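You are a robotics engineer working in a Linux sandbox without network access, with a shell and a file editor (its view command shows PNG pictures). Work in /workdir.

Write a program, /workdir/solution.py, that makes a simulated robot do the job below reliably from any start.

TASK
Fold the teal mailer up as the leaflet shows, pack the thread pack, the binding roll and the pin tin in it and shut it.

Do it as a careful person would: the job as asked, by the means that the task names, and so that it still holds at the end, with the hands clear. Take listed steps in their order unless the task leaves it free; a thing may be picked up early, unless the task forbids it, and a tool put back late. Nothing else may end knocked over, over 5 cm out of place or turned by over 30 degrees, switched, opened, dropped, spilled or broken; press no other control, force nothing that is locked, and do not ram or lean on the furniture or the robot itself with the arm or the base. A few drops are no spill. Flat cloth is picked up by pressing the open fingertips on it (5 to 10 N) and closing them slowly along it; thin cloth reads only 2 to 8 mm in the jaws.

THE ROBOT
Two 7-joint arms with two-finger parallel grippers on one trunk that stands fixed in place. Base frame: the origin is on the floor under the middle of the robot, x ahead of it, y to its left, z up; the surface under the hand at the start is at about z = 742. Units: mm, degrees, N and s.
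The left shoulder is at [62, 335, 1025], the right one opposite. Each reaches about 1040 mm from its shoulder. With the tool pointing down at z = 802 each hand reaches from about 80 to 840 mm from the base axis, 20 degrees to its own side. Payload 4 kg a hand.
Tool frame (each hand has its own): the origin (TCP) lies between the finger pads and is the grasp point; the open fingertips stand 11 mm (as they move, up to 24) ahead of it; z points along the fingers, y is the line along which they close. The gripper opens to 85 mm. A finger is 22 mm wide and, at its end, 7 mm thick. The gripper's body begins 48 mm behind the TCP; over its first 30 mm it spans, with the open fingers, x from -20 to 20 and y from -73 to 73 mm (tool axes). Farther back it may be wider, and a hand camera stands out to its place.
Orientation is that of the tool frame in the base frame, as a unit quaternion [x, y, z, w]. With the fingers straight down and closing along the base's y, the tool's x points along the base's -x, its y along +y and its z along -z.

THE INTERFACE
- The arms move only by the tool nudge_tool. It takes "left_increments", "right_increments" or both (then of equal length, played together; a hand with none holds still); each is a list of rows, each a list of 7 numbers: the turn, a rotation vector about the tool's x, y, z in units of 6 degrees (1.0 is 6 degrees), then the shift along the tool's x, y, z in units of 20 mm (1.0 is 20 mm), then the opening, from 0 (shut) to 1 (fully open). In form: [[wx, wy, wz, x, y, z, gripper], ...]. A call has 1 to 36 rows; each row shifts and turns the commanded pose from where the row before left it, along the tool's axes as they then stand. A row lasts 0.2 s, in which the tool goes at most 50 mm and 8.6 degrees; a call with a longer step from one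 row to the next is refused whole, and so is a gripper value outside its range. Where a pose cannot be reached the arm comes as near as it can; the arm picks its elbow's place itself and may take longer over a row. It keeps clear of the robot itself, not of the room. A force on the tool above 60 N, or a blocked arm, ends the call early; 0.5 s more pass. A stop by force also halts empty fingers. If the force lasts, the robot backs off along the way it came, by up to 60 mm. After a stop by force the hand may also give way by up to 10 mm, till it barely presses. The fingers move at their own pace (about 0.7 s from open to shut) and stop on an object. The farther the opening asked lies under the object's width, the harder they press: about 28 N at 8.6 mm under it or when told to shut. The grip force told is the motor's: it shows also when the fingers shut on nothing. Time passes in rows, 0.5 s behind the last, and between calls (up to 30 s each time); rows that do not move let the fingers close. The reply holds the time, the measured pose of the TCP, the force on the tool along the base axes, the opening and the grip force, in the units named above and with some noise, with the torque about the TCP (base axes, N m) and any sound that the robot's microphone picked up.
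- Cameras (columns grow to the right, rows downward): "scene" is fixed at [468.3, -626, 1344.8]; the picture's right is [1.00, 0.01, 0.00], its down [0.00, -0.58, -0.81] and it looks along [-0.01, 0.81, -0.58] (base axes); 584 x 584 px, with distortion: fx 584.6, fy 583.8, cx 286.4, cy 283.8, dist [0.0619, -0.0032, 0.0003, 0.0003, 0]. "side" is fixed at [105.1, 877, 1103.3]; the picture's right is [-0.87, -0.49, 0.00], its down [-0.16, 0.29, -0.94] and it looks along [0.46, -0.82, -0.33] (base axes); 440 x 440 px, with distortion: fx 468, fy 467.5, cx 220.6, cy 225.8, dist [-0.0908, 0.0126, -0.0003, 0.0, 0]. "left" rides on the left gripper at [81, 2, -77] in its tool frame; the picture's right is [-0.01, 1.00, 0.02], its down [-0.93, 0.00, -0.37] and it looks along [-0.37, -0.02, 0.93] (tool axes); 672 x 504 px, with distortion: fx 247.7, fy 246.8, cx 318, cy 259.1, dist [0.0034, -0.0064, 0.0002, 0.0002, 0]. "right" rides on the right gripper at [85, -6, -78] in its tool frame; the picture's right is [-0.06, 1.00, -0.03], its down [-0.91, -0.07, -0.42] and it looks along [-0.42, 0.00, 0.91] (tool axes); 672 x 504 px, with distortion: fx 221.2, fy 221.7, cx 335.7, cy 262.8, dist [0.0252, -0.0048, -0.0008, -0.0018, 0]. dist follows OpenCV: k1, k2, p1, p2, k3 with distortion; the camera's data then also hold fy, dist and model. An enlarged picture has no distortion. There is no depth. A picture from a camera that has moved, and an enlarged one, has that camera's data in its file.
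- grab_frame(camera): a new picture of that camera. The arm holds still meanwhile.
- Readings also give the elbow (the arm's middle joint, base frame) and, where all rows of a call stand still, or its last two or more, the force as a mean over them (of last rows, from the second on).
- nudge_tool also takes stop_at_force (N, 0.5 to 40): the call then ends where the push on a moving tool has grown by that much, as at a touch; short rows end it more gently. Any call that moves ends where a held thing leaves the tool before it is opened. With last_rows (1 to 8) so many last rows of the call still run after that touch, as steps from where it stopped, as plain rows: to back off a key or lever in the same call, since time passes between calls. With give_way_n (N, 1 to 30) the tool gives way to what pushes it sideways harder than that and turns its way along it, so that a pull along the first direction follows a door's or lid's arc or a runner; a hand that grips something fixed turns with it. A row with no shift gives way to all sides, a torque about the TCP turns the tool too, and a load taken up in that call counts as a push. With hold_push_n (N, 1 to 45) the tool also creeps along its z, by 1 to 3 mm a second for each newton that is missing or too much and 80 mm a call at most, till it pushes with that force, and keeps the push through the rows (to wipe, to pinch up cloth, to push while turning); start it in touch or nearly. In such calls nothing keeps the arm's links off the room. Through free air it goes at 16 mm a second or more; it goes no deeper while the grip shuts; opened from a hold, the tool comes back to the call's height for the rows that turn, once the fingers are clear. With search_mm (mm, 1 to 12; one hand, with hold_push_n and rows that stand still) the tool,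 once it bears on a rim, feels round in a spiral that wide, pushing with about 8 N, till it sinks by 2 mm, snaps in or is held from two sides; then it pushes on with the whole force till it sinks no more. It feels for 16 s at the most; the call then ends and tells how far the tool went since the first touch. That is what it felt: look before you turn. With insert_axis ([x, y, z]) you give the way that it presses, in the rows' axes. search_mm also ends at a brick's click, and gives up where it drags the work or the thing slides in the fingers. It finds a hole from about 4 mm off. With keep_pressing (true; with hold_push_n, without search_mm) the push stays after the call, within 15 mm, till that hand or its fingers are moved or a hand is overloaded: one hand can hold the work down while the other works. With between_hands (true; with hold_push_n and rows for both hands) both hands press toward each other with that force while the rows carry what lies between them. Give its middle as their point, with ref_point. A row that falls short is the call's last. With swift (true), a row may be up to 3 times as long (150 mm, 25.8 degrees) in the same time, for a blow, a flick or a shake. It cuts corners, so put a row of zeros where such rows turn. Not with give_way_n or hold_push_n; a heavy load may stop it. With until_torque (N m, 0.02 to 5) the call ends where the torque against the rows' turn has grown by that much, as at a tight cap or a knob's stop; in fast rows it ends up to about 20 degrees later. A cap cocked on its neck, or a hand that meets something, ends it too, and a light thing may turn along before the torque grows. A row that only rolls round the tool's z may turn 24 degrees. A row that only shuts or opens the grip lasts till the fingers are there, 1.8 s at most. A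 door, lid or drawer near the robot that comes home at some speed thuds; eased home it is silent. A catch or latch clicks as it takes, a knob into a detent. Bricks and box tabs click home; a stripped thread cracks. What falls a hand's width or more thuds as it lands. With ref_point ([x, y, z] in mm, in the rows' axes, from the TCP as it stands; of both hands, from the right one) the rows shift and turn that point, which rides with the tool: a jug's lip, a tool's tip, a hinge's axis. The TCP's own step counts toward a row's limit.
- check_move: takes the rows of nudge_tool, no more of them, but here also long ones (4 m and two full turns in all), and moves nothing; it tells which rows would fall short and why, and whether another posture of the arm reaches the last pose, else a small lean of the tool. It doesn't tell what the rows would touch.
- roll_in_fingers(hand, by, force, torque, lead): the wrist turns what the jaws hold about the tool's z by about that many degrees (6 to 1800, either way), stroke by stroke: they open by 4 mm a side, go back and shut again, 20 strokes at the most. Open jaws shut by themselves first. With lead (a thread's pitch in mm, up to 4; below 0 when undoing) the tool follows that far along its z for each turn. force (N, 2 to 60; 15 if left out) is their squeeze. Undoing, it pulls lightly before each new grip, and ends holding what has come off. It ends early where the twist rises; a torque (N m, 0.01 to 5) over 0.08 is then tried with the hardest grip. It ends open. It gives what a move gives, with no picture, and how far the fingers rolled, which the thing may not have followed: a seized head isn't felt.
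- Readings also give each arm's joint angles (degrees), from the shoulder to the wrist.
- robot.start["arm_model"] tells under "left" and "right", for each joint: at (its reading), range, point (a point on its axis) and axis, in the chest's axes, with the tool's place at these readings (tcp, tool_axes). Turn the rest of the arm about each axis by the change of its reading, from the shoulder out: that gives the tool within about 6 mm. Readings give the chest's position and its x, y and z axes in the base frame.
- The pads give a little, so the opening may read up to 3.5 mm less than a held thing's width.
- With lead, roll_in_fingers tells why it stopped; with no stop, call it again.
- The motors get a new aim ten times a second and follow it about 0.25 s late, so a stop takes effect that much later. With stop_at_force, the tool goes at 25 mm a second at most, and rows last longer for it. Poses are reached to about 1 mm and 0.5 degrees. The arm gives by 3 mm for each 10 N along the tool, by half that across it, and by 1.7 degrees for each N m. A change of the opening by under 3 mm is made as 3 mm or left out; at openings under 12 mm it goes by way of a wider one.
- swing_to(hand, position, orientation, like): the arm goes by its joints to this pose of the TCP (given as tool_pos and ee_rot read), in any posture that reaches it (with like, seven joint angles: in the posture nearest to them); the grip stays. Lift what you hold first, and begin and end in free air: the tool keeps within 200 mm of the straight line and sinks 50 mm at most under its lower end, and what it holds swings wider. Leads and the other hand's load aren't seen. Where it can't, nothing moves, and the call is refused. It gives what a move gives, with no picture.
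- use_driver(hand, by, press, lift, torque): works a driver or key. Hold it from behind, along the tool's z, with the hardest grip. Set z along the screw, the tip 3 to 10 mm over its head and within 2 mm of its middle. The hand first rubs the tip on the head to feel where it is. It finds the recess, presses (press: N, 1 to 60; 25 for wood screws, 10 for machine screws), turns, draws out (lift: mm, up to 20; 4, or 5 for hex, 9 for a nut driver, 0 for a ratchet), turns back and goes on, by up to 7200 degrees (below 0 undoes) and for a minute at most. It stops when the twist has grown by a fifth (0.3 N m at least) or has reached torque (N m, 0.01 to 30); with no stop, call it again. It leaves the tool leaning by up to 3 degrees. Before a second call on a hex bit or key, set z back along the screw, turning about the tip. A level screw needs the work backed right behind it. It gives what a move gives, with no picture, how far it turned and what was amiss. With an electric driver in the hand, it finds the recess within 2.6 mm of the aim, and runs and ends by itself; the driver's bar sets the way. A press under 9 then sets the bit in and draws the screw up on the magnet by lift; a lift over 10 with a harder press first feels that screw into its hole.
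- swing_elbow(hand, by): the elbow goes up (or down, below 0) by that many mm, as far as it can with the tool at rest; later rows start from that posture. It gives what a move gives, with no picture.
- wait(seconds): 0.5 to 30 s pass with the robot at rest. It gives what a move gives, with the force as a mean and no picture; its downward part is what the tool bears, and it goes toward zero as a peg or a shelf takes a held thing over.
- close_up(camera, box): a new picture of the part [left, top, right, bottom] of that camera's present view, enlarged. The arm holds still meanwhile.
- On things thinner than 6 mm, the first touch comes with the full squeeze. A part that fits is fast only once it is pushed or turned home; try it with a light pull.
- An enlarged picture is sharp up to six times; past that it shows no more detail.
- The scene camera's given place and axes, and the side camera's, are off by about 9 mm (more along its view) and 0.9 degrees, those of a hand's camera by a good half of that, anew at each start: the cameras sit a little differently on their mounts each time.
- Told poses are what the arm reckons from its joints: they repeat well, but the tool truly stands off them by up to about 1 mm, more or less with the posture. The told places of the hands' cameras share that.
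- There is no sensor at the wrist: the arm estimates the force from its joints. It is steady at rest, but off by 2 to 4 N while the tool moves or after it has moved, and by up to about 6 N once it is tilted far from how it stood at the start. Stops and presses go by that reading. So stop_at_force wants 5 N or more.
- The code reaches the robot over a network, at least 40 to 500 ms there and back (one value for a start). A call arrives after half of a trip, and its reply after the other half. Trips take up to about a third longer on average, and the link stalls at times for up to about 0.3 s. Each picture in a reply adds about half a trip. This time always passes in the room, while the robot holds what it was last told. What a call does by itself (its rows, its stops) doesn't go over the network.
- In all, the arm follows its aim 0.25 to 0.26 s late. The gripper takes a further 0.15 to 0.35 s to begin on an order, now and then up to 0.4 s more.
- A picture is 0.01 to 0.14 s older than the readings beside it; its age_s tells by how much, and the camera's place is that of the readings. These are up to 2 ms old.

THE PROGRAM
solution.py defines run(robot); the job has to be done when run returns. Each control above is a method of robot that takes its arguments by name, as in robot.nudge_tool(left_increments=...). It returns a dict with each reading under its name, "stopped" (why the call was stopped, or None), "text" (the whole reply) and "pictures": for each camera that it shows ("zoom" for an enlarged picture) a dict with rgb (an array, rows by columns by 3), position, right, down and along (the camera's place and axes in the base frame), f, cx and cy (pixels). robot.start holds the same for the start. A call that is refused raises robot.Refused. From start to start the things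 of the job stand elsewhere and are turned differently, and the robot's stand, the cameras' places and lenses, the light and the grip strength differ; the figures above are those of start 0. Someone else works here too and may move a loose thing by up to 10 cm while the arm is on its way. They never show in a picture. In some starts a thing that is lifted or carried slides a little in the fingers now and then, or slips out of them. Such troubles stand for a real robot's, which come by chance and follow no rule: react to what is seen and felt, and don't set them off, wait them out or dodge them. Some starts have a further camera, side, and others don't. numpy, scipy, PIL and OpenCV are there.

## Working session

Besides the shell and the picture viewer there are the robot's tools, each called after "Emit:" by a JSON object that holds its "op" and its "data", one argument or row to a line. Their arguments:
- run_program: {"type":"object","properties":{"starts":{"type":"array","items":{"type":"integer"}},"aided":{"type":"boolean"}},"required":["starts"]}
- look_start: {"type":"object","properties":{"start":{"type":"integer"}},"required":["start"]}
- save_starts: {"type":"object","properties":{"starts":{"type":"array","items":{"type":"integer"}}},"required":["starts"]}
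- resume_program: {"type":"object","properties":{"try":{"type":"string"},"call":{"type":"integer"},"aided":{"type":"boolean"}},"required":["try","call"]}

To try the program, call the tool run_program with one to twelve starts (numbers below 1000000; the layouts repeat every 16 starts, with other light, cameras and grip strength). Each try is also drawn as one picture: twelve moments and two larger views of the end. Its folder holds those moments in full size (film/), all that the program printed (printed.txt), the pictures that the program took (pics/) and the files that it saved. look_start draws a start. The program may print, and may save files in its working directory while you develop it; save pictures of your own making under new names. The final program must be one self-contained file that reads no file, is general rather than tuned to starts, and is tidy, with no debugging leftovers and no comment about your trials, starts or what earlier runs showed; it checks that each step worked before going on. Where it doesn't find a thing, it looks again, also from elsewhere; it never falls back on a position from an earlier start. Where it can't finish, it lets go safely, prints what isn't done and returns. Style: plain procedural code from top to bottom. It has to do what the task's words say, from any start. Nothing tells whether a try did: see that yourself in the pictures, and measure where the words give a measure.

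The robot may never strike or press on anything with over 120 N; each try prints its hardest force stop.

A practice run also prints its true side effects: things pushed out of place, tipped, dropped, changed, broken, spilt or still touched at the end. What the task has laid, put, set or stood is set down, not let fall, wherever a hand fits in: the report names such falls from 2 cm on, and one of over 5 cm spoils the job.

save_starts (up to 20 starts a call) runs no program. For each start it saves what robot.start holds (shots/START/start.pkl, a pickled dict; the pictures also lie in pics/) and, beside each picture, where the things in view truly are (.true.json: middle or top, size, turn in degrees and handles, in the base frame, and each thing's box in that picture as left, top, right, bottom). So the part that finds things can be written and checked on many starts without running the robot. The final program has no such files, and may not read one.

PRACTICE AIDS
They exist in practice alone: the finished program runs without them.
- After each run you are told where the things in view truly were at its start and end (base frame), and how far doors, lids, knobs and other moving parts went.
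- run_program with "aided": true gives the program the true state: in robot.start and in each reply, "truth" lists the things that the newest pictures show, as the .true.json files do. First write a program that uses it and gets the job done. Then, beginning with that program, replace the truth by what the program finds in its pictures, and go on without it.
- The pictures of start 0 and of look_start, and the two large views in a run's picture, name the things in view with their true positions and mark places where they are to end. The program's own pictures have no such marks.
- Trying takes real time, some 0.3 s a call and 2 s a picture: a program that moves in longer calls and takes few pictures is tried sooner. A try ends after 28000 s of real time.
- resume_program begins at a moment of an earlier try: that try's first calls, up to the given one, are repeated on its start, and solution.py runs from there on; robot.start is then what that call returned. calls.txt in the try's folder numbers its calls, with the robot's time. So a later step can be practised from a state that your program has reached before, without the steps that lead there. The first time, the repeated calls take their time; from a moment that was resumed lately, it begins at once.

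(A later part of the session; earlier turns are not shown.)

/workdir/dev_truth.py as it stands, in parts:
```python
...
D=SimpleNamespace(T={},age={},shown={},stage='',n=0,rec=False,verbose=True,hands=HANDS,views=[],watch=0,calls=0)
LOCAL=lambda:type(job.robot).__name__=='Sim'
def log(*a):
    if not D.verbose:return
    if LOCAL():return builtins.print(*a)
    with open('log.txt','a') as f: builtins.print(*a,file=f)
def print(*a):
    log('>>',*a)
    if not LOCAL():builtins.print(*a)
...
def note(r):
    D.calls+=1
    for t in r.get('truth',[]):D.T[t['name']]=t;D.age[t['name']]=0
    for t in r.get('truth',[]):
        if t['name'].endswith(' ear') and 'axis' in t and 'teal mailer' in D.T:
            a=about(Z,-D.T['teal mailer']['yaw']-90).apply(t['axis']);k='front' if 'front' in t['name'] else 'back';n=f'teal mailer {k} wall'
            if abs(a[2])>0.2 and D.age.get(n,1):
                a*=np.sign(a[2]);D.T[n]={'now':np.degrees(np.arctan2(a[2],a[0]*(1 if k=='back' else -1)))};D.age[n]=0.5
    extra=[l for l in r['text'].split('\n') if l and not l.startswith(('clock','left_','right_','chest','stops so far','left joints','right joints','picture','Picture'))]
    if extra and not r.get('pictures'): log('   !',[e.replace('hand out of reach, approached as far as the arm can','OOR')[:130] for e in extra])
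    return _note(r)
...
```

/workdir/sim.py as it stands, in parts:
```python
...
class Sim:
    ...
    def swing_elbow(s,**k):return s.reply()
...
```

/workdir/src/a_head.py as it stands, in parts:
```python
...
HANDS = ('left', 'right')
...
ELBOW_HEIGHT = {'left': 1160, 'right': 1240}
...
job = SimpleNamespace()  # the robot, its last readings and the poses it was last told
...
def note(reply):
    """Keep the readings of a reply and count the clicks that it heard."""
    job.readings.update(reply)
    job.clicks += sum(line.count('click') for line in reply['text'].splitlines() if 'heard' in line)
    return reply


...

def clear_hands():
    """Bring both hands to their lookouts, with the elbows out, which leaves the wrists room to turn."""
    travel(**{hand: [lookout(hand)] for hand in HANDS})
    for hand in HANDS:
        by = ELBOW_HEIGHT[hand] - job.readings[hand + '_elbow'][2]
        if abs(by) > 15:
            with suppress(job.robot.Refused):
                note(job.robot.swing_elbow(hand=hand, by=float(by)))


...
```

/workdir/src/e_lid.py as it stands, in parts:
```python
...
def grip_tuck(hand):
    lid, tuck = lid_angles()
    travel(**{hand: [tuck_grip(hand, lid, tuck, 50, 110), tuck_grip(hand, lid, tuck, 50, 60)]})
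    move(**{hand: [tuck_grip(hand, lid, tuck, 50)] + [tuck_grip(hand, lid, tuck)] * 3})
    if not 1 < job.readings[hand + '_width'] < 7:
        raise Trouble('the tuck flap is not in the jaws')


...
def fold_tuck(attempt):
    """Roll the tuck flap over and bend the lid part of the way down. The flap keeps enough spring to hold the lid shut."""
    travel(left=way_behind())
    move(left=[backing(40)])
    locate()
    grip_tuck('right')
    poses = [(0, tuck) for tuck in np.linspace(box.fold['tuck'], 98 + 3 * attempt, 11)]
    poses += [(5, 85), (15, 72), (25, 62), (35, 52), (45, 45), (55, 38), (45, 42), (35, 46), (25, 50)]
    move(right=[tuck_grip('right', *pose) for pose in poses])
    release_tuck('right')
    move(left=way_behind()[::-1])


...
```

```bash
cd /workdir && python3 - <<'E'
a=open('src/a_head.py').read()
a=a.replace('''def clear_hands():''','''def set_elbow(hand, height):
    by = height - job.readings[hand + '_elbow'][2]
    if abs(by) > 15:
        with suppress(job.robot.Refused):
            note(job.robot.swing_elbow(hand=hand, by=float(by)))


def clear_hands():''').replace('''        by = ELBOW_HEIGHT[hand] - job.readings[hand + '_elbow'][2]
        if abs(by) > 15:
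            with suppress(job.robot.Refused):
                note(job.robot.swing_elbow(hand=hand, by=float(by)))
''','''        set_elbow(hand, ELBOW_HEIGHT[hand])
''')
open('src/a_head.py','w').write(a)
e=open('src/e_lid.py').read()
e=e.replace("    grip_tuck('right')\n    poses","    set_elbow('right', ELBOW_HEIGHT['right'] + 90)  # it sinks as the flap is rolled\n    grip_tuck('right')\n    poses")
open('src/e_lid.py','w').write(e)
E
./drun 0,3,4,5,6,10,13,15; TR='fold_tuck|shut' ./drun 5 | grep ' r sw';./mk "use_truth();D.rec=True;_run(robot)"
```

```text
0 [400. 280.  11.] sw[66, 53] t527 fold_sidel(l7:1)
3 [430. 220.  11.] sw[68, 57] t528
4 [410. 275.  11.] sw[66, 54] t526
5 [445. 220.  11.] sw[66, 56] t536 fold_tuck(relbow:-56)
6 [420. 280.  11.] sw[66, 51] t530 fold_sidel(l7:-0)
10 [410. 260.  11.] sw[66, 55] t527
13 [430. 275.  11.] sw[66, 54] t526
15 [440. 260.  11.] sw[65, 55] t532
fold_tuck r sw88 [-19  88 -89  83  19  39  73] gap 241 2.7 2.9
fold_tuck r sw87 [-13  89 -87  82  20  34  72] gap 188 2.7 2.9
fold_tuck r sw81 [-19  94 -73 114  57 -14 118] gap 217 2.9 2.9
fold_tuck r sw81 [-19  94 -73 114  57 -14 118] gap 217 2.9 2.9
fold_tuck r sw88 [-31  96 -79 119  61  -3 115] gap 282 2.9 2.9
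fold_tuck l sw68 [-80  71 -76  89  17  78  98] r sw53 [-30  57 -69 118   6  14  69] gap 523 2.9 2.9
shut_lid r sw27 [ 46  50 -32  51  35  78  29] gap 190 2.6 2.9
shut_lid r sw24 [ 46  54 -29  68  39  59  18] gap 142 2.9 2.9
shut_lid r sw24 [ 47  54 -29  70  39  57  17] gap 148 2.9 2.9
shut_lid r sw24 [ 47  55 -28  71  40  56  16] gap 147 2.9 2.9
shut_lid r sw25 [ 46  48 -31  64  36  69  21] gap 194 2.8 2.9
shut_lid l sw66 [-80  70 -74  90  16  78  99] r sw57 [-32  60 -72 118  23  15  53] gap 523 2.9 2.9
```

```bash
cd /workdir && python3 - <<'E'
s=open('dev_truth.py').read()
s=s.replace("    D.calls+=1\n","""    D.calls+=1
    for h in HANDS:
        q=r.get(h+'_joint angles')
        if q is not None and not LOCAL():
            with open('joints.txt','a') as f:builtins.print(D.calls,D.stage.replace(' ','_') or '-',h,*q,file=f)
            if max(abs(q[0]),abs(q[2]),abs(q[4]),abs(q[6]))>172 or abs(q[1])>105 or not 8<q[3]<142 or abs(q[5])>114:log('   LIMIT',h,np.round(q))
""")
open('dev_truth.py','w').write(s)
E
./mk "use_truth();D.rec=True;_run(robot)"
```

```text
(no output)
```

Emit:
{"op": "run_program", "data": {
  "starts": [8,14,2,11,6,5],
  "aided": true
}}

```text
start 8: the program ran to its end; ended at 148 s after 90 calls; force stops 0; side effects: none; picture: runs/029_start8/film.png
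truly, at the start (base frame, mm): teal mailer middle [464.0, 245.0, 736.0], turned -113.0 degrees; thread pack middle [501.0, -150.0, 752.0], turned -41.0 degrees; teal mailer inside top [467.0, 243.0, 738.0], turned -113.0 degrees; binding roll middle [543.0, -82.0, 754.0], turned 30.0 degrees; pin tin middle [462.0, -234.0, 749.0], turned -32.0 degrees; teal mailer back wall middle [545.0, 211.0, 736.0], turned to -0.0 degrees (shut 90.0, open 0.0); order tray middle [499.0, -159.0, 741.0], turned -22.0 degrees; teal mailer right back ear middle [497.0, 100.0, 736.0], turned to 0.0 degrees (shut 90.0, open 0.0); teal mailer right outer wall middle [414.0, 127.0, 736.0], turned to -0.0 degrees (shut 90.0, open 0.0); teal mailer front wall middle [382.0, 279.0, 736.0], turned to 0.0 degrees (shut 90.0, open 0.0); teal mailer lid middle [626.0, 177.0, 736.0], turned to -0.0 degrees (shut 90.0, open 0.0); teal mailer left back ear middle [591.0, 323.0, 736.0], turned to 0.0 degrees (shut 90.0, open 0.0); teal mailer left outer wall middle [513.0, 363.0, 736.0], turned to -0.0 degrees (shut 90.0, open 0.0); teal mailer right wall top middle [402.0, 96.0, 736.0], turned to 0.0 degrees (shut 90.0, open 0.0); teal mailer right front ear middle [337.0, 167.0, 736.0], turned to -0.0 degrees (shut 90.0, open 0.0); teal mailer right lid wing middle [585.0, 77.0, 736.0], turned to 0.0 degrees (shut 90.0, open 0.0)
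truly, at the end (base frame, mm): teal mailer middle [476.0, 237.0, 736.0], turned -109.0 degrees; thread pack middle [501.0, -150.0, 752.0], turned -41.0 degrees; teal mailer inside top [480.0, 235.0, 738.0], turned -109.0 degrees; binding roll middle [543.0, -82.0, 754.0], turned 30.0 degrees; pin tin middle [462.0, -234.0, 749.0], turned -32.0 degrees; teal mailer right inner wall middle [413.0, 54.0, 736.0], turned to -0.0 degrees (shut 90.0, open 0.0); order tray middle [499.0, -159.0, 741.0], turned -22.0 degrees; teal mailer right wall top middle [424.0, 84.0, 736.0], turned to -0.0 degrees (shut 90.0, open 0.0); teal mailer left inner wall middle [538.0, 419.0, 736.0], turned to 0.0 degrees (shut 90.0, open 0.0); teal mailer left front ear middle [433.0, 379.0, 736.0], turned to 0.1 degrees (shut 90.0, open 0.0); teal mailer left wall top middle [528.0, 389.0, 736.0], turned to 0.0 degrees (shut 90.0, open 0.0); teal mailer right back ear middle [519.0, 94.0, 736.0], turned to 0.0 degrees (shut 90.0, open 0.0); teal mailer right outer wall middle [435.0, 116.0, 736.0], turned to 0.0 degrees (shut 90.0, open 0.0); teal mailer left outer wall middle [517.0, 358.0, 736.0], turned to 0.2 degrees (shut 90.0, open 0.0); teal mailer right lid wing middle [608.0, 77.0, 736.0], turned to 0.0 degrees (shut 90.0, open 0.0); teal mailer right front ear middle [354.0, 150.0, 736.0], turned to 0.1 degrees (shut 90.0, open 0.0)
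truly, parts that move: teal mailer back wall turns from 90 (shut) to 0 (open) degrees: -0 at the start, -0 to -0 on the way, 0 at the end; teal mailer right back ear turns from 90 (shut) to 0 (open) degrees: 0 at the start, 0 to 0 on the way, 0 at the end; teal mailer right outer wall turns from 90 (shut) to 0 (open) degrees: -0 at the start, -0 to -0 on the way, 0 at the end; teal mailer front wall turns from 90 (shut) to 0 (open) degrees: 0 at the start, 0 to 0.1 on the way, 0 at the end; teal mailer lid turns from 90 (shut) to 0 (open) degrees: -0 at the start, -0 to -0 on the way, -0 at the end; teal mailer left back ear turns from 90 (shut) to 0 (open) degrees: 0 at the start, 0 to 0.1 on the way, 0.1 at the end; teal mailer left outer wall turns from 90 (shut) to 0 (open) degrees: -0 at the start, -0 to 0.3 on the way, 0.2 at the end; teal mailer right wall top turns from 90 (shut) to 0 (open) degrees: 0 at the start, 0 to 0 on the way, -0 at the end
Stopped: it did not hold after 4 tries. Not done: lift the front wall, fold the front wall, lift the back wall, bring the mailer within reach, fold the back wall, bring the mailer to the work place, fold the left ears, fold the right ears, fold the right side, fold the left side, pack the thread pack, pack the pin tin, pack the binding roll, fold the right wing, fold the left wing, fold the tuck flap, shut the lid, press the lid home.

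start 14: the program ran to its end; ended at 402 s after 188 calls; force stops 0; side effects: none; picture: runs/029_start14/film.png
truly, at the start (base frame, mm): teal mailer middle [429.0, 46.0, 751.0], turned -58.0 degrees; thread pack middle [541.0, -284.0, 766.0], turned -114.0 degrees; teal mailer inside top [432.0, 48.0, 752.0], turned -58.0 degrees; binding roll middle [474.0, -287.0, 769.0], turned 25.0 degrees; pin tin middle [629.0, -303.0, 763.0], turned -27.0 degrees; order tray middle [549.0, -275.0, 755.0], turned 83.0 degrees; teal mailer back wall middle [504.0, 93.0, 751.0], turned to -0.0 degrees (shut 90.0, open 0.0); teal mailer front wall middle [354.0, -1.0, 751.0], turned to 0.0 degrees (shut 90.0, open 0.0); teal mailer left back ear middle [439.0, 195.0, 751.0], turned to 0.0 degrees (shut 90.0, open 0.0); teal mailer left outer wall middle [361.0, 155.0, 751.0], turned to -0.0 degrees (shut 90.0, open 0.0); teal mailer right back ear middle [567.0, -11.0, 751.0], turned to 0.0 degrees (shut 90.0, open 0.0); teal mailer right outer wall middle [496.0, -63.0, 751.0], turned to -0.0 degrees (shut 90.0, open 0.0); teal mailer lid middle [578.0, 139.0, 751.0], turned to -0.0 degrees (shut 90.0, open 0.0); teal mailer left wall top middle [344.0, 182.0, 751.0], turned to 0.0 degrees (shut 90.0, open 0.0); teal mailer left front ear middle [291.0, 103.0, 751.0], turned to -0.0 degrees (shut 90.0, open 0.0); teal mailer right wall top middle [514.0, -91.0, 751.0], turned to 0.0 degrees (shut 90.0, open 0.0)
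truly, at the end (base frame, mm): teal mailer middle [434.0, 219.0, 751.0], turned -78.0 degrees; thread pack middle [541.0, -284.0, 766.0], turned -114.0 degrees; teal mailer inside top [438.0, 219.0, 753.0], turned -78.0 degrees; binding roll middle [474.0, -287.0, 769.0], turned 25.0 degrees; pin tin middle [629.0, -303.0, 763.0], turned -27.0 degrees; teal mailer left inner wall middle [395.0, 408.0, 751.0], turned to -0.0 degrees (shut 90.0, open 0.0); teal mailer right front ear middle [392.0, 86.0, 778.0], turned to -3.9 degrees (shut 90.0, open 0.0); teal mailer right inner wall middle [472.0, 29.0, 751.0], turned to 0.2 degrees (shut 90.0, open 0.0); teal mailer left wall top middle [402.0, 376.0, 751.0], turned to 0.0 degrees (shut 90.0, open 0.0); teal mailer right wall top middle [466.0, 61.0, 751.0], turned to -0.2 degrees (shut 90.0, open 0.0); teal mailer left back ear middle [489.0, 330.0, 785.0], turned to 82.4 degrees (shut 90.0, open 0.0); teal mailer left outer wall middle [408.0, 344.0, 751.0], turned to 0.0 degrees (shut 90.0, open 0.0); teal mailer left front ear middle [375.0, 304.0, 785.0], turned to 89.3 degrees (shut 90.0, open 0.0); teal mailer left lid wing middle [576.0, 357.0, 799.0], turned to 20.5 degrees (shut 90.0, open 0.0); teal mailer right outer wall middle [459.0, 93.0, 751.0], turned to 0.0 degrees (shut 90.0, open 0.0); teal mailer right back ear middle [542.0, 117.0, 760.0], turned to -1.3 degrees (shut 90.0, open 0.0)
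truly, parts that move: teal mailer back wall turns from 90 (shut) to 0 (open) degrees: -0 at the start, -0 to 141.7 on the way, 20.5 at the end; teal mailer front wall turns from 90 (shut) to 0 (open) degrees: 0 at the start, 0 to 142.5 on the way, 75.1 at the end; teal mailer left back ear turns from 90 (shut) to 0 (open) degrees: 0 at the start, -6.7 to 157.3 on the way, 82.4 at the end; teal mailer left outer wall turns from 90 (shut) to 0 (open) degrees: -0 at the start, -0 to 0.1 on the way, 0 at the end; teal mailer right back ear turns from 90 (shut) to 0 (open) degrees: 0 at the start, -6.7 to 1.3 on the way, -1.3 at the end; teal mailer right outer wall turns from 90 (shut) to 0 (open) degrees: -0 at the start, -0 to 3.7 on the way, 0 at the end; teal mailer lid turns from 90 (shut) to 0 (open) degrees: -0 at the start, -0.1 to 6.6 on the way, -0.1 at the end; teal mailer left wall top turns from 90 (shut) to 0 (open) degrees: 0 at the start, 0 to 0 on the way, 0 at the end
Stopped: it did not hold after 4 tries. Not done: fold the left ears, fold the right ears, fold the right side, fold the left side, pack the thread pack, pack the pin tin, pack the binding roll, fold the right wing, fold the left wing, fold the tuck flap, shut the lid, press the lid home.

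start 2: the program ran to its end; ended at 603 s after 312 calls; force stops 1, the hardest at 63 N; side effects: none; picture: runs/029_start2/film.png
truly, at the start (base frame, mm): teal mailer middle [508.0, 198.0, 750.0], turned -62.0 degrees; thread pack middle [717.0, -111.0, 767.0], turned 3.0 degrees; teal mailer inside top [511.0, 200.0, 751.0], turned -62.0 degrees; binding roll middle [669.0, -43.0, 768.0], turned 106.0 degrees; pin tin middle [738.0, -194.0, 762.0], turned -176.0 degrees; teal mailer left outer wall middle [447.0, 311.0, 750.0], turned to -0.0 degrees (shut 90.0, open 0.0); teal mailer back wall middle [586.0, 240.0, 750.0], turned to -0.0 degrees (shut 90.0, open 0.0); teal mailer front wall middle [430.0, 156.0, 750.0], turned to 0.0 degrees (shut 90.0, open 0.0); teal mailer left back ear middle [527.0, 346.0, 750.0], turned to 0.0 degrees (shut 90.0, open 0.0); teal mailer left wall top middle [432.0, 340.0, 750.0], turned to 0.0 degrees (shut 90.0, open 0.0); teal mailer left front ear middle [374.0, 264.0, 750.0], turned to -0.0 degrees (shut 90.0, open 0.0); teal mailer left inner wall middle [417.0, 368.0, 750.0], turned to 0.0 degrees (shut 90.0, open 0.0); teal mailer right outer wall middle [568.0, 85.0, 750.0], turned to -0.0 degrees (shut 90.0, open 0.0); teal mailer lid middle [662.0, 281.0, 750.0], turned to -0.0 degrees (shut 90.0, open 0.0); teal mailer right back ear middle [642.0, 133.0, 750.0], turned to 0.0 degrees (shut 90.0, open 0.0); teal mailer right front ear middle [488.0, 50.0, 750.0], turned to -0.0 degrees (shut 90.0, open 0.0)
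truly, at the end (base frame, mm): teal mailer middle [425.0, 266.0, 750.0], turned -79.0 degrees; thread pack middle [717.0, -111.0, 767.0], turned 3.0 degrees; teal mailer inside top [429.0, 267.0, 751.0], turned -79.0 degrees; binding roll middle [669.0, -43.0, 768.0], turned 106.0 degrees; pin tin middle [738.0, -194.0, 762.0], turned -176.0 degrees; teal mailer tuck flap middle [547.0, 289.0, 939.0], turned to -0.0 degrees (shut 90.0, open 0.0); teal mailer left lid wing middle [497.0, 390.0, 862.0], turned to 7.5 degrees (shut 90.0, open 0.0); teal mailer right lid wing middle [541.0, 177.0, 861.0], turned to -0.4 degrees (shut 90.0, open 0.0); teal mailer right inner wall middle [447.0, 150.0, 823.0], turned to 71.1 degrees (shut 90.0, open 0.0); teal mailer lid middle [520.0, 284.0, 860.0], turned to -1.1 degrees (shut 90.0, open 0.0); teal mailer right wall top middle [451.0, 132.0, 799.0], turned to 10.7 degrees (shut 90.0, open 0.0); teal mailer left back ear middle [449.0, 375.0, 784.0], turned to 72.4 degrees (shut 90.0, open 0.0); teal mailer right front ear middle [403.0, 164.0, 784.0], turned to 88.1 degrees (shut 90.0, open 0.0); teal mailer right back ear middle [485.0, 185.0, 785.0], turned to 99.4 degrees (shut 90.0, open 0.0); teal mailer left front ear middle [366.0, 353.0, 784.0], turned to 84.7 degrees (shut 90.0, open 0.0); teal mailer right outer wall middle [447.0, 151.0, 773.0], turned to 52.1 degrees (shut 90.0, open 0.0)
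truly, parts that move: teal mailer left outer wall turns from 90 (shut) to 0 (open) degrees: -0 at the start, -0 to 11.2 on the way, 0.5 at the end; teal mailer back wall turns from 90 (shut) to 0 (open) degrees: -0 at the start, -0 to 141.4 on the way, 71.8 at the end; teal mailer front wall turns from 90 (shut) to 0 (open) degrees: 0 at the start, 0 to 141.5 on the way, 74.2 at the end; teal mailer left back ear turns from 90 (shut) to 0 (open) degrees: 0 at the start, -6.4 to 162.6 on the way, 72.4 at the end; teal mailer left wall top turns from 90 (shut) to 0 (open) degrees: 0 at the start, 0 to 1.1 on the way, 0.9 at the end; teal mailer left front ear turns from 90 (shut) to 0 (open) degrees: -0 at the start, -0.7 to 162.8 on the way, 84.7 at the end; teal mailer left inner wall turns from 90 (shut) to 0 (open) degrees: 0 at the start, 0 to 1.1 on the way, 1 at the end; teal mailer right outer wall turns from 90 (shut) to 0 (open) degrees: -0 at the start, -0 to 91.1 on the way, 52.1 at the end
Trying again: stopped in row 5 (right hand): the force on the tool passed its limit at 63 N (the readings are from after the stop); the commanded pose is now the measured one
Stopped: row 1 steps farther than a row can; nothing moved. Not done: fold the right side, fold the left side, pack the thread pack, pack the pin tin, pack the binding roll, fold the right wing, fold the left wing, fold the tuck flap, shut the lid, press the lid home.

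start 11: the program ran to its end; ended at 646 s after 339 calls; force stops 0; side effects: none; picture: runs/029_start11/film.png
truly, at the start (base frame, mm): teal mailer middle [362.0, 111.0, 751.0], turned -100.0 degrees; thread pack middle [530.0, -220.0, 769.0], turned 132.0 degrees; teal mailer inside top [366.0, 110.0, 753.0], turned -100.0 degrees; binding roll middle [467.0, -155.0, 770.0], turned 57.0 degrees; pin tin middle [583.0, -300.0, 764.0], turned -160.0 degrees; teal mailer lid middle [535.0, 81.0, 751.0], turned to -0.0 degrees (shut 90.0, open 0.0); teal mailer left lid wing middle [555.0, 188.0, 751.0], turned to 0.0 degrees (shut 90.0, open 0.0); teal mailer back wall middle [450.0, 96.0, 751.0], turned to -0.0 degrees (shut 90.0, open 0.0); teal mailer tuck flap middle [617.0, 67.0, 751.0], turned to -0.0 degrees (shut 90.0, open 0.0); teal mailer left back ear middle [469.0, 215.0, 751.0], turned to 0.0 degrees (shut 90.0, open 0.0); teal mailer right lid wing middle [518.0, -26.0, 751.0], turned to 0.0 degrees (shut 90.0, open 0.0); order tray middle [530.0, -220.0, 756.0], turned 38.0 degrees; teal mailer right back ear middle [428.0, -23.0, 751.0], turned to 0.0 degrees (shut 90.0, open 0.0); teal mailer left outer wall middle [384.0, 237.0, 751.0], turned to -0.0 degrees (shut 90.0, open 0.0); teal mailer left wall top middle [390.0, 269.0, 751.0], turned to 0.0 degrees (shut 90.0, open 0.0); teal mailer left inner wall middle [396.0, 301.0, 751.0], turned to 0.0 degrees (shut 90.0, open 0.0)
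truly, at the end (base frame, mm): teal mailer middle [432.0, 265.0, 751.0], turned -79.0 degrees; thread pack middle [530.0, -220.0, 769.0], turned 132.0 degrees; teal mailer inside top [436.0, 265.0, 753.0], turned -79.0 degrees; binding roll middle [467.0, -155.0, 770.0], turned 57.0 degrees; pin tin middle [583.0, -300.0, 764.0], turned -160.0 degrees; teal mailer left lid wing middle [507.0, 389.0, 863.0], turned to 9.0 degrees (shut 90.0, open 0.0); teal mailer left inner wall middle [397.0, 454.0, 751.0], turned to -0.0 degrees (shut 90.0, open 0.0); teal mailer left back ear middle [458.0, 376.0, 786.0], turned to 68.8 degrees (shut 90.0, open 0.0); teal mailer right inner wall middle [455.0, 146.0, 821.0], turned to 70.6 degrees (shut 90.0, open 0.0); teal mailer left wall top middle [403.0, 423.0, 751.0], turned to 0.0 degrees (shut 90.0, open 0.0); teal mailer right wall top middle [458.0, 127.0, 798.0], turned to 18.1 degrees (shut 90.0, open 0.0); teal mailer left front ear middle [370.0, 359.0, 785.0], turned to 69.0 degrees (shut 90.0, open 0.0); teal mailer left outer wall middle [409.0, 390.0, 751.0], turned to 0.0 degrees (shut 90.0, open 0.0); teal mailer tuck flap middle [559.0, 288.0, 939.0], turned to 0.0 degrees (shut 90.0, open 0.0); teal mailer right lid wing middle [550.0, 176.0, 862.0], turned to 0.9 degrees (shut 90.0, open 0.0); teal mailer right front ear middle [409.0, 161.0, 786.0], turned to 85.0 degrees (shut 90.0, open 0.0)
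truly, parts that move: teal mailer lid turns from 90 (shut) to 0 (open) degrees: -0 at the start, -1.4 to 7.5 on the way, -0.9 at the end; teal mailer left lid wing turns from 90 (shut) to 0 (open) degrees: 0 at the start, 0 to 40.6 on the way, 9 at the end; teal mailer back wall turns from 90 (shut) to 0 (open) degrees: -0 at the start, -0.2 to 141.4 on the way, 70.3 at the end; teal mailer tuck flap turns from 90 (shut) to 0 (open) degrees: -0 at the start, -0 to -0 on the way, 0 at the end; teal mailer left back ear turns from 90 (shut) to 0 (open) degrees: 0 at the start, -6.5 to 163.5 on the way, 68.8 at the end; teal mailer right lid wing turns from 90 (shut) to 0 (open) degrees: 0 at the start, 0 to 1 on the way, 0.9 at the end; teal mailer right back ear turns from 90 (shut) to 0 (open) degrees: 0 at the start, -6.6 to 167.4 on the way, 98.4 at the end; teal mailer left outer wall turns from 90 (shut) to 0 (open) degrees: -0 at the start, -0 to 11.5 on the way, 0 at the end
Stopped: it did not hold after 4 tries. Not done: fold the right side, fold the left side, pack the thread pack, pack the pin tin, pack the binding roll, fold the right wing, fold the left wing, fold the tuck flap, shut the lid, press the lid home.

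start 6: the program ran to its end; ended at 368 s after 210 calls; force stops 0; side effects: none; picture: runs/029_start6/film.png
truly, at the start (base frame, mm): teal mailer middle [351.0, 244.0, 734.0], turned -84.0 degrees; thread pack middle [541.0, -157.0, 751.0], turned -113.0 degrees; teal mailer inside top [355.0, 245.0, 735.0], turned -84.0 degrees; binding roll middle [507.0, -60.0, 751.0], turned -70.0 degrees; pin tin middle [594.0, -213.0, 746.0], turned 120.0 degrees; order tray middle [547.0, -145.0, 738.0], turned 22.0 degrees; teal mailer back wall middle [439.0, 253.0, 734.0], turned to -0.0 degrees (shut 90.0, open 0.0); teal mailer lid middle [525.0, 262.0, 734.0], turned to -0.0 degrees (shut 90.0, open 0.0); teal mailer right inner wall middle [371.0, 52.0, 734.0], turned to 0.0 degrees (shut 90.0, open 0.0); teal mailer left lid wing middle [515.0, 370.0, 734.0], turned to 0.0 degrees (shut 90.0, open 0.0); teal mailer left back ear middle [425.0, 374.0, 734.0], turned to 0.0 degrees (shut 90.0, open 0.0); teal mailer right lid wing middle [538.0, 154.0, 734.0], turned to 0.0 degrees (shut 90.0, open 0.0); teal mailer tuck flap middle [608.0, 271.0, 734.0], turned to -0.0 degrees (shut 90.0, open 0.0); teal mailer right back ear middle [450.0, 133.0, 734.0], turned to 0.0 degrees (shut 90.0, open 0.0); teal mailer right wall top middle [367.0, 84.0, 734.0], turned to 0.0 degrees (shut 90.0, open 0.0); teal mailer left outer wall middle [338.0, 372.0, 734.0], turned to -0.0 degrees (shut 90.0, open 0.0)
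truly, at the end (base frame, mm): teal mailer middle [420.0, 277.0, 734.0], turned -79.0 degrees; thread pack middle [541.0, -157.0, 751.0], turned -113.0 degrees; teal mailer inside top [424.0, 278.0, 736.0], turned -79.0 degrees; binding roll middle [507.0, -60.0, 751.0], turned -70.0 degrees; pin tin middle [594.0, -213.0, 746.0], turned 120.0 degrees; teal mailer left inner wall middle [383.0, 467.0, 734.0], turned to -0.0 degrees (shut 90.0, open 0.0); teal mailer right front ear middle [377.0, 146.0, 761.0], turned to -4.1 degrees (shut 90.0, open 0.0); teal mailer right inner wall middle [457.0, 88.0, 734.0], turned to 0.2 degrees (shut 90.0, open 0.0); teal mailer left wall top middle [389.0, 435.0, 734.0], turned to -0.0 degrees (shut 90.0, open 0.0); teal mailer right wall top middle [451.0, 119.0, 734.0], turned to -0.2 degrees (shut 90.0, open 0.0); teal mailer left back ear middle [476.0, 389.0, 768.0], turned to 81.5 degrees (shut 90.0, open 0.0); teal mailer left front ear middle [362.0, 364.0, 768.0], turned to 87.2 degrees (shut 90.0, open 0.0); teal mailer left outer wall middle [395.0, 403.0, 734.0], turned to 0.0 degrees (shut 90.0, open 0.0); teal mailer left lid wing middle [563.0, 415.0, 781.0], turned to 20.3 degrees (shut 90.0, open 0.0); teal mailer right outer wall middle [445.0, 152.0, 734.0], turned to 0.0 degrees (shut 90.0, open 0.0); order tray middle [547.0, -145.0, 738.0], turned 22.0 degrees
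truly, parts that move: teal mailer back wall turns from 90 (shut) to 0 (open) degrees: -0 at the start, -0.1 to 142 on the way, 20.5 at the end; teal mailer lid turns from 90 (shut) to 0 (open) degrees: -0 at the start, -0 to 7 on the way, -0 at the end; teal mailer right inner wall turns from 90 (shut) to 0 (open) degrees: 0 at the start, 0 to 1.5 on the way, 0.2 at the end; teal mailer left lid wing turns from 90 (shut) to 0 (open) degrees: 0 at the start, 0 to 45.6 on the way, 20.3 at the end; teal mailer left back ear turns from 90 (shut) to 0 (open) degrees: 0 at the start, -7.1 to 157.6 on the way, 81.5 at the end; teal mailer right lid wing turns from 90 (shut) to 0 (open) degrees: 0 at the start, 0 to 1.3 on the way, 1.3 at the end; teal mailer tuck flap turns from 90 (shut) to 0 (open) degrees: -0 at the start, -0 to -0 on the way, 0 at the end; teal mailer right back ear turns from 90 (shut) to 0 (open) degrees: 0 at the start, -7.4 to 1.4 on the way, -0.4 at the end
Stopped: it did not hold after 4 tries. Not done: fold the left ears, fold the right ears, fold the right side, fold the left side, pack the thread pack, pack the pin tin, pack the binding roll, fold the right wing, fold the left wing, fold the tuck flap, shut the lid, press the lid home.

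start 5: the program ran to its end; ended at 142 s after 86 calls; force stops 0; side effects: none; picture: runs/029_start5/film.png
truly, at the start (base frame, mm): teal mailer middle [504.0, 264.0, 741.0], turned -95.0 degrees; thread pack middle [571.0, -193.0, 757.0], turned 55.0 degrees; teal mailer inside top [508.0, 264.0, 742.0], turned -95.0 degrees; binding roll middle [632.0, -238.0, 759.0], turned -116.0 degrees; pin tin middle [504.0, -144.0, 753.0], turned -132.0 degrees; order tray middle [565.0, -187.0, 745.0], turned -142.0 degrees; teal mailer back wall middle [592.0, 256.0, 741.0], turned to -0.0 degrees (shut 90.0, open 0.0); teal mailer front wall middle [416.0, 272.0, 741.0], turned to 0.0 degrees (shut 90.0, open 0.0); teal mailer left outer wall middle [515.0, 392.0, 741.0], turned to -0.0 degrees (shut 90.0, open 0.0); teal mailer right outer wall middle [492.0, 137.0, 741.0], turned to -0.0 degrees (shut 90.0, open 0.0); teal mailer left back ear middle [601.0, 377.0, 741.0], turned to 0.0 degrees (shut 90.0, open 0.0); teal mailer right back ear middle [580.0, 136.0, 741.0], turned to 0.0 degrees (shut 90.0, open 0.0); teal mailer left front ear middle [427.0, 392.0, 741.0], turned to -0.0 degrees (shut 90.0, open 0.0); teal mailer left wall top middle [517.0, 424.0, 741.0], turned to 0.0 degrees (shut 90.0, open 0.0); teal mailer right front ear middle [406.0, 151.0, 741.0], turned to -0.0 degrees (shut 90.0, open 0.0); teal mailer lid middle [678.0, 249.0, 741.0], turned to -0.0 degrees (shut 90.0, open 0.0)
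truly, at the end (base frame, mm): teal mailer middle [518.0, 260.0, 741.0], turned -92.0 degrees; thread pack middle [571.0, -193.0, 757.0], turned 55.0 degrees; teal mailer inside top [522.0, 260.0, 742.0], turned -92.0 degrees; binding roll middle [632.0, -238.0, 759.0], turned -116.0 degrees; pin tin middle [504.0, -144.0, 753.0], turned -132.0 degrees; teal mailer right inner wall middle [512.0, 67.0, 741.0], turned to -0.0 degrees (shut 90.0, open 0.0); teal mailer left inner wall middle [524.0, 453.0, 741.0], turned to 0.0 degrees (shut 90.0, open 0.0); teal mailer right wall top middle [513.0, 99.0, 741.0], turned to 0.0 degrees (shut 90.0, open 0.0); teal mailer left wall top middle [523.0, 421.0, 741.0], turned to 0.0 degrees (shut 90.0, open 0.0); teal mailer right outer wall middle [514.0, 132.0, 741.0], turned to 0.1 degrees (shut 90.0, open 0.0); teal mailer left outer wall middle [522.0, 388.0, 741.0], turned to 0.1 degrees (shut 90.0, open 0.0); teal mailer left front ear middle [434.0, 384.0, 741.0], turned to 0.1 degrees (shut 90.0, open 0.0); order tray middle [565.0, -187.0, 745.0], turned -142.0 degrees; teal mailer right front ear middle [427.0, 142.0, 741.0], turned to 0.0 degrees (shut 90.0, open 0.0); teal mailer right back ear middle [602.0, 136.0, 741.0], turned to 0.0 degrees (shut 90.0, open 0.0); teal mailer left back ear middle [609.0, 378.0, 741.0], turned to 0.1 degrees (shut 90.0, open 0.0)
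truly, parts that move: teal mailer back wall turns from 90 (shut) to 0 (open) degrees: -0 at the start, -0 to -0 on the way, 0 at the end; teal mailer front wall turns from 90 (shut) to 0 (open) degrees: 0 at the start, 0 to 0.2 on the way, 0.1 at the end; teal mailer left outer wall turns from 90 (shut) to 0 (open) degrees: -0 at the start, -0 to 0.3 on the way, 0.1 at the end; teal mailer right outer wall turns from 90 (shut) to 0 (open) degrees: -0 at the start, -0 to 0.1 on the way, 0.1 at the end; teal mailer left back ear turns from 90 (shut) to 0 (open) degrees: 0 at the start, 0 to 0.1 on the way, 0.1 at the end; teal mailer right back ear turns from 90 (shut) to 0 (open) degrees: 0 at the start, 0 to 0 on the way, 0 at the end; teal mailer left front ear turns from 90 (shut) to 0 (open) degrees: -0 at the start, -0 to 0.1 on the way, 0.1 at the end; teal mailer left wall top turns from 90 (shut) to 0 (open) degrees: 0 at the start, 0 to 0 on the way, 0 at the end
Stopped: it did not hold after 4 tries. Not done: lift the front wall, fold the front wall, lift the back wall, bring the mailer within reach, fold the back wall, bring the mailer to the work place, fold the left ears, fold the right ears, fold the right side, fold the left side, pack the thread pack, pack the pin tin, pack the binding roll, fold the right wing, fold the left wing, fold the tuck flap, shut the lid, press the lid home.
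```

```bash
cd /workdir; W=130 ./lg '029*t5' | head -22;  W=130 ./lg '029*t8' | head -9; W=130 ./lg '029*t6' | head -48
```

```text
# 029_start5
travel t9 | x=504 y=264 yaw=-5
thing thread pack [ 107.7 -449.2   18. ] 60 [90.0, 44.0, 27.0] 0 age 0
thing binding roll [ 172.5 -488.5   20. ] 69 [47.0, 47.0, 32.0] 0 age 0
thing pin tin [  36.6 -406.4   14. ] 53 [59.0, 38.0, 19.0] 0 age 0
== start_front_wall 0 call 31
press_down t49 l[15,-20,9] f[-1,4,31] w86 |
locate t50 l[15,-20,9] f[-1,4,31] w86 |
start_front_ t58 r[-106,-35,76] f[-0,0,-2] w51 | x=506
== start_front_wall 1 call 44
press_down t72 l[15,-19,8] f[-1,4,31] w86 |
locate t74 l[15,-19,8] f[-1,4,31] w86 |
start_front_ t81 r[-106,-35,76] f[2,-0,-0] w52 | x=509 y=262
== start_front_wall 2 call 56
press_down t95 l[15,-19,8] f[-2,4,32] w86 |
locate t97 l[15,-19,8] f[-2,4,32] w86 |
start_front_ t105 r[-105,-35,76] f[0,1,-2] w51 | x=513 yaw=-3
== start_front_wall 3 call 68
press_down t119 l[14,-19,8] f[-2,4,29] w86 |
locate t120 l[14,-19,8] f[-2,4,29] w86 |
start_front_ t128 r[-105,-35,76] f[1,-1,-2] w51 | x=518 y=260
>> Stopped: it did not hold after 4 tries. Not done: lift the front wall, fold the front wall, lift the back wall, bring the maile
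# 029_start8
travel t10 | x=464 y=245 yaw=-22
thing thread pack [ 185. -351.   17.] 161 [82.0, 41.0, 27.0] 0 age 0
thing pin tin [ 181.  -443.5   14. ] 170 [66.0, 42.0, 20.0] 0 age 0
thing binding roll [ 197.9 -272.1   19. ] 52 [52.0, 52.0, 30.0] 0 age 0
== start_front_wall 0 call 31
press_down t48 l[13,-21,8] f[-5,5,30] w86 |
locate t50 l[13,-21,8] f[-5,5,30] w86 |
start_front_ t59 r[-105,-35,77] f[2,-1,2] w52 | x=466 y=243
# 029_start6
travel t16 | x=351 y=244 yaw=6
thing pin tin [ 195.8 -479.1   14. ] 114 [60.0, 39.0, 20.0] 0 age 0
thing thread pack [ 148.7 -418.1   19. ] 61 [81.0, 40.0, 30.0] 0 age 0
thing binding roll [ 124.7 -318.1   19. ] 104 [50.0, 50.0, 31.0] 0 age 0
== start_front_wall 0 call 32
press_down t57 l[14,-19,8] f[-1,6,40] w86 |
locate t59 l[14,-19,8] f[-1,6,39] w86 |
== start_front_wall 1 call 46
press_down t81 l[13,-20,8] f[-3,7,38] w86 |
locate t82 l[13,-20,8] f[-3,7,38] w86 |
start_front_ t90 r[-106,-35,74] f[-1,-1,0] w52 | F=5
== start_front_wall 2 call 58
press_down t104 l[14,-19,8] f[-1,5,37] w86 |
locate t105 l[14,-19,8] f[-1,5,37] w86 |
start_front_ t113 r[-106,-36,73] f[-1,-3,-1] w51 | F=26
== fold_front_wall 0 call 70
press_down t126 l[120,-9,7] f[-4,5,28] w86 |
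locate t128 l[120,-9,7] f[-4,5,28] w86 |
travel t131 r[-108,-36,15] f[1,-1,1] w34 | F=20
fold_front_w t136 r[-7,-35,27] f[-12,-8,22] w37 | F=144 rfe=-13
fold_front_w t139 r[-74,-36,90] f[-2,-0,-2] w34 | F=76 lfe=-4 rfe=-4
== raise_back_wall 0 call 85
grip_front_w t154 r[-63,-46,36] f[2,-0,0] w3 | F=82
raise_back_w t161 r[-64,-53,53] f[-0,-0,-1] w3 | ro=4 y=242 tilt=8
raise_back_w t163 r[-65,-48,42] f[-0,-2,0] w3 | lw=2 ro=1 y=244 tilt=4
set_jaws t166 r[-65,-48,45] f[-1,-2,-1] w50 | F=76
press_down t172 r[-10,-23,9] f[-5,-11,23] w87 | B=6 lid=2 lw=10 x=353 tilt=0
raise_back_w t177 l[15,115,114] f[0,5,1] w51 | B=88 lid=7 lw=46
raise_back_w t180 l[154,101,70] f[0,3,2] w51 | B=37 lid=1 lw=20 y=246
press_down t188 r[0,-191,9] f[-4,-12,32] w86 |
raise_back_w t194 l[-43,121,70] f[0,4,4] w51 | B=128 lw=36
raise_back_w t198 l[105,173,109] f[-1,2,3] w51 | B=58 lw=20
== fold_back_wall 0 call 112
press_down t209 r[1,-191,9] f[-5,-13,32] w86 |
locate t211 r[1,-191,9] f[-5,-13,32] w86 |
fold_back_wa t220 l[32,39,28] f[6,2,37] w0 | B=142 lbe=-7 rbe=-7 x=350
fold_back_wa t225 l[179,215,110] f[-2,3,2] w0 | B=70 lbe=-1 rbe=-1
== slide_mailer 0 call 127
grip_front_w t237 r[-64,-46,36] f[-0,1,-1] w3 | F=82
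locate t238 r[-64,-46,36] f[0,1,-0] w3 | B=68
slide_mailer t240 r[14,-26,36] f[-1,-0,-1] w3 | B=65 x=420 y=280 yaw=11
set_jaws t242 r[-64,-46,39] f[-1,-0,-1] w50 | F=76
== fold_ears left 0 call 140
grip_front_w t252 r[-58,-46,36] f[1,0,-0] w3 | F=90
fold_ears t262 l[38,53,18] f[-2,1,4] w0 | lbe=158
fold_ears t264 l[0,190,101] f[-0,0,3] w0 | lbe=81
fold_ears t271 l[-31,57,18] f[-1,1,3] w0 | lfe=160
```

```bash
cd /workdir && W=130 ./lg '029*t2' | awk '/fold_ears left 0/{p=1} p' | head -90
```

```text
== fold_ears left 0 call 112
grip_front_w t220 r[-60,-45,36] f[-1,-1,-0] w3 | F=90
fold_ears t230 l[37,54,18] f[-2,1,-3] w0 | B=64 lbe=158
fold_ears t233 l[-1,190,102] f[-0,1,-2] w0 | lbe=81
fold_ears t239 l[-33,57,19] f[-0,2,-3] w0 | lfe=160
fold_ears t242 l[-1,190,102] f[-0,2,-3] w0 | lfe=83
set_jaws t244 r[-60,-44,39] f[-1,-1,-1] w50 | F=74
== fold_ears left 1 call 129
grip_front_w t256 r[-60,-45,37] f[1,-0,0] w3 | F=90 y=217
fold_ears t265 l[40,52,19] f[-2,2,-2] w0 | lbe=163
fold_ears t268 l[-0,190,101] f[-2,2,-3] w0 | lbe=87
fold_ears t276 l[-35,56,17] f[0,1,-4] w0 | lfe=163
fold_ears t279 l[1,190,101] f[-1,1,-2] w0 | lfe=88
set_jaws t281 r[-60,-43,39] f[-1,-0,-1] w50 | F=74
== fold_ears right 0 call 148
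grip_front_w t294 l[-59,45,37] f[0,-1,0] w3 | F=90
fold_ears t304 r[36,-54,17] f[-2,2,2] w0 | rbe=156 y=219
fold_ears t308 r[-1,-188,99] f[0,1,2] w0 | rbe=82
fold_ears t315 r[-33,-57,17] f[0,2,1] w0 | rfe=161
fold_ears t318 r[-1,-189,100] f[-0,3,2] w0 | rfe=84
set_jaws t320 l[-59,44,40] f[0,0,-1] w50 | F=74
== fold_ears right 1 call 165
grip_front_w t332 l[-58,45,37] f[0,-0,1] w3 | F=90
fold_ears t343 r[40,-51,17] f[-2,3,2] w0 | rbe=163 x=432
fold_ears t346 r[-1,-189,101] f[-1,2,1] w0 | rbe=87
fold_ears t354 r[-34,-56,17] f[-0,0,1] w0 | rfe=162
fold_ears t357 r[0,-190,101] f[-0,2,1] w0 | rfe=88
set_jaws t359 l[-59,44,39] f[-1,0,-1] w50 | F=74
== fold_side right 0 call 183
grip_front_w t370 l[-58,45,36] f[0,1,3] w3 | F=90 y=221
raise_side_f t378 l[-59,52,47] f[1,-1,-0] w3 | lo=11 y=223 tilt=11
raise_side_f t381 l[-60,44,37] f[-1,1,3] w3 | lo=1 ro=17 rt=8 ri=7 y=221 tilt=0
raise_side_f t385 r[-1,-87,72] f[-1,-1,4] w45 | rfe=90 rbe=98 ro=90 rt=50 ri=26
release_fron t388 l[-58,45,91] f[-0,-1,-1] w50 | ri=29
square_walls t391 l[6,95,62] f[4,1,11] w86 |
square_walls t404 l[0,95,54] f[-5,-0,14] w50 | F=92 B=85 lw=8 rbe=90 rt=54
roll_inner_w t405 r[-2,-87,38] f[0,-0,2] w45 | rt=68 ri=69
roll_inner_w t407 r[-2,-84,17] f[-1,0,1] w34 | ri=84
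roll_inner_w t409 r[-2,-92,12] f[0,2,-0] w15 | ri=106
roll_inner_w t411 r[-2,-95,16] f[1,3,-0] w9 | ri=111
roll_inner_w t413 r[-1,-95,12] f[-4,-6,16] w9 |
set_jaws t416 r[-0,-96,13] f[1,-0,0] w34 | rt=64 ri=102
travel t417 r[-2,-94,86] f[0,0,-1] w34 | ro=88 rt=56 ri=89
travel t419 r[-2,-93,72] f[-1,-0,-1] w0 | ri=84
press_home t420 r[-2,-94,64] f[-2,-2,11] w0 | ri=74
press_home t422 r[-2,-93,63] f[-3,-3,15] w0 | rt=65 ri=69
press_home t423 r[-1,-92,62] f[-3,-2,16] w0 | rt=74
lift_off t424 r[-1,-93,112] f[1,0,-0] w0 | rt=58 ri=71
   ! ['stopped in row 4 (left hand): the held thing left the tool; the commanded pose is now the measured one']
lift_off t427 l[2,94,104] f[0,0,-1] w47 | F=74 B=72 lid=-1 rfe=88 rbe=87 ro=52 rt=41 ri=64 x=434
== fold_side right 1 call 218
grip_front_w t439 l[-59,44,37] f[0,-0,1] w3 | F=90 B=69 y=223
raise_side_f t448 r[-1,-83,56] f[-2,-3,6] w47 | B=87 rbe=163 ro=85 rt=35 ri=73
set_jaws t450 l[-60,43,40] f[0,0,-0] w50 | F=74
   ! ['stopped in row 2 (right hand): the held thing left the tool; the commanded pose is now the measured one']
release_fron t454 l[-59,46,91] f[1,-1,-3] w50 | B=79 rfe=86 rbe=111 ro=79 rt=38 y=231
travel t455 l[1,97,87] f[-0,-1,-1] w85 | ri=71
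square_walls t456 l[3,96,60] f[1,1,11] w87 | F=79 lbe=90
square_walls t459 l[5,96,55] f[-0,-0,15] w50 | F=89 B=92 lw=2 rfe=89 rbe=95 ro=77 rt=42
roll_inner_w t460 r[-1,-84,53] f[-2,-2,12] w46 | ro=75 rt=31 ri=90
   ! ['stopped in row 2 (right hand): the held thing left the tool; the commanded pose is now the measured one']
roll_inner_w t466 r[-3,-84,16] f[1,0,-1] w34 | F=84 B=88 lw=6 rbe=90 ro=89 rt=52 ri=107
roll_inner_w t468 r[-3,-93,12] f[1,4,-0] w15 | lbe=85 rt=57 ri=119 y=226
roll_inner_w t470 r[-3,-95,17] f[-1,-2,-2] w9 | lbe=81 rt=59 y=223 tilt=2
roll_inner_w t472 r[-2,-93,10] f[-1,-4,12] w9 | x=436 y=225 tilt=0
lift_off t474 r[-2,-93,10] f[2,1,-1] w9 | lbe=83
set_jaws t476 r[-2,-94,11] f[-0,-1,-1] w34 | F=82 rt=55 ri=111
travel t478 r[-3,-95,85] f[-1,-0,-1] w34 | lbe=80 ro=57 rt=32 ri=73 x=439 y=221 tilt=3
   ! ['stopped in row 4 (right hand): the held thing left the tool; the commanded pose is now the measured one']
travel t481 r[-2,-93,72] f[-0,-0,-0] w0 | F=79 B=84 lw=8 ro=46 rt=34 ri=78 y=223 tilt=0
press_home t482 r[-4,-90,65] f[-2,-0,12] w0 | rfe=92 ro=49 ri=82
press_home t483 r[-3,-88,65] f[-2,2,17] w0 | rfe=96
press_home t484 r[-3,-88,64] f[-2,2,21] w0 | rfe=98 ro=51
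lift_off t486 r[-4,-88,114] f[-0,-1,-1] w0 | rfe=88 rt=31 ri=71
lift_off t488 l[6,93,116] f[-0,-1,-0] w48 | F=74 B=72
== fold_side right 2 call 253
grip_front_w t501 l[-60,45,37] f[-1,-0,0] w3 | F=90 B=69 x=436
locate t504 l[-60,42,37] f[-1,-0,0] w3 | y=225
raise_side_f t511 r[-3,-82,57] f[-2,-4,5] w46 | B=87 rbe=166 ro=85 rt=27 ri=81
set_jaws t514 l[-60,41,40] f[-1,-0,0] w50 | F=74
   ! ['stopped in row 2 (right hand): the held thing left the tool; the commanded pose is now the measured one']
release_fron t517 l[-59,46,91] f[0,-1,-2] w50 | B=78 rbe=118 ro=78 rt=30 ri=79 y=235
square_walls t519 l[2,96,58] f[1,-0,3] w86 | F=82
square_walls t522 l[1,96,54] f[-1,1,13] w49 | F=92
roll_inner_w t523 r[-3,-78,58] f[0,5,17] w46 | B=81 rbe=125 ro=81
roll_inner_w t525 r[-3,-69,54] f[-2,5,36] w40 | B=88 rbe=141 ro=90 rt=7 ri=101
roll_inner_w t528 r[-3,-70,53] f[-1,15,39] w40 | rbe=137 rt=-1 ri=109
   ! ['stopped in row 3 (left hand): the held thing left the tool; the commanded pose is now the measured one']
roll_inner_w t530 r[-1,-75,53] f[-2,13,45] w39 | B=91 lfe=85 lbe=73 lw=4 rfe=113 rbe=144 rt=2 ri=107 y=229
   ! ['stopped in row 5 (right hand): the force on the tool passed its limit at 63 N (the readings are from after the stop); the c
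```

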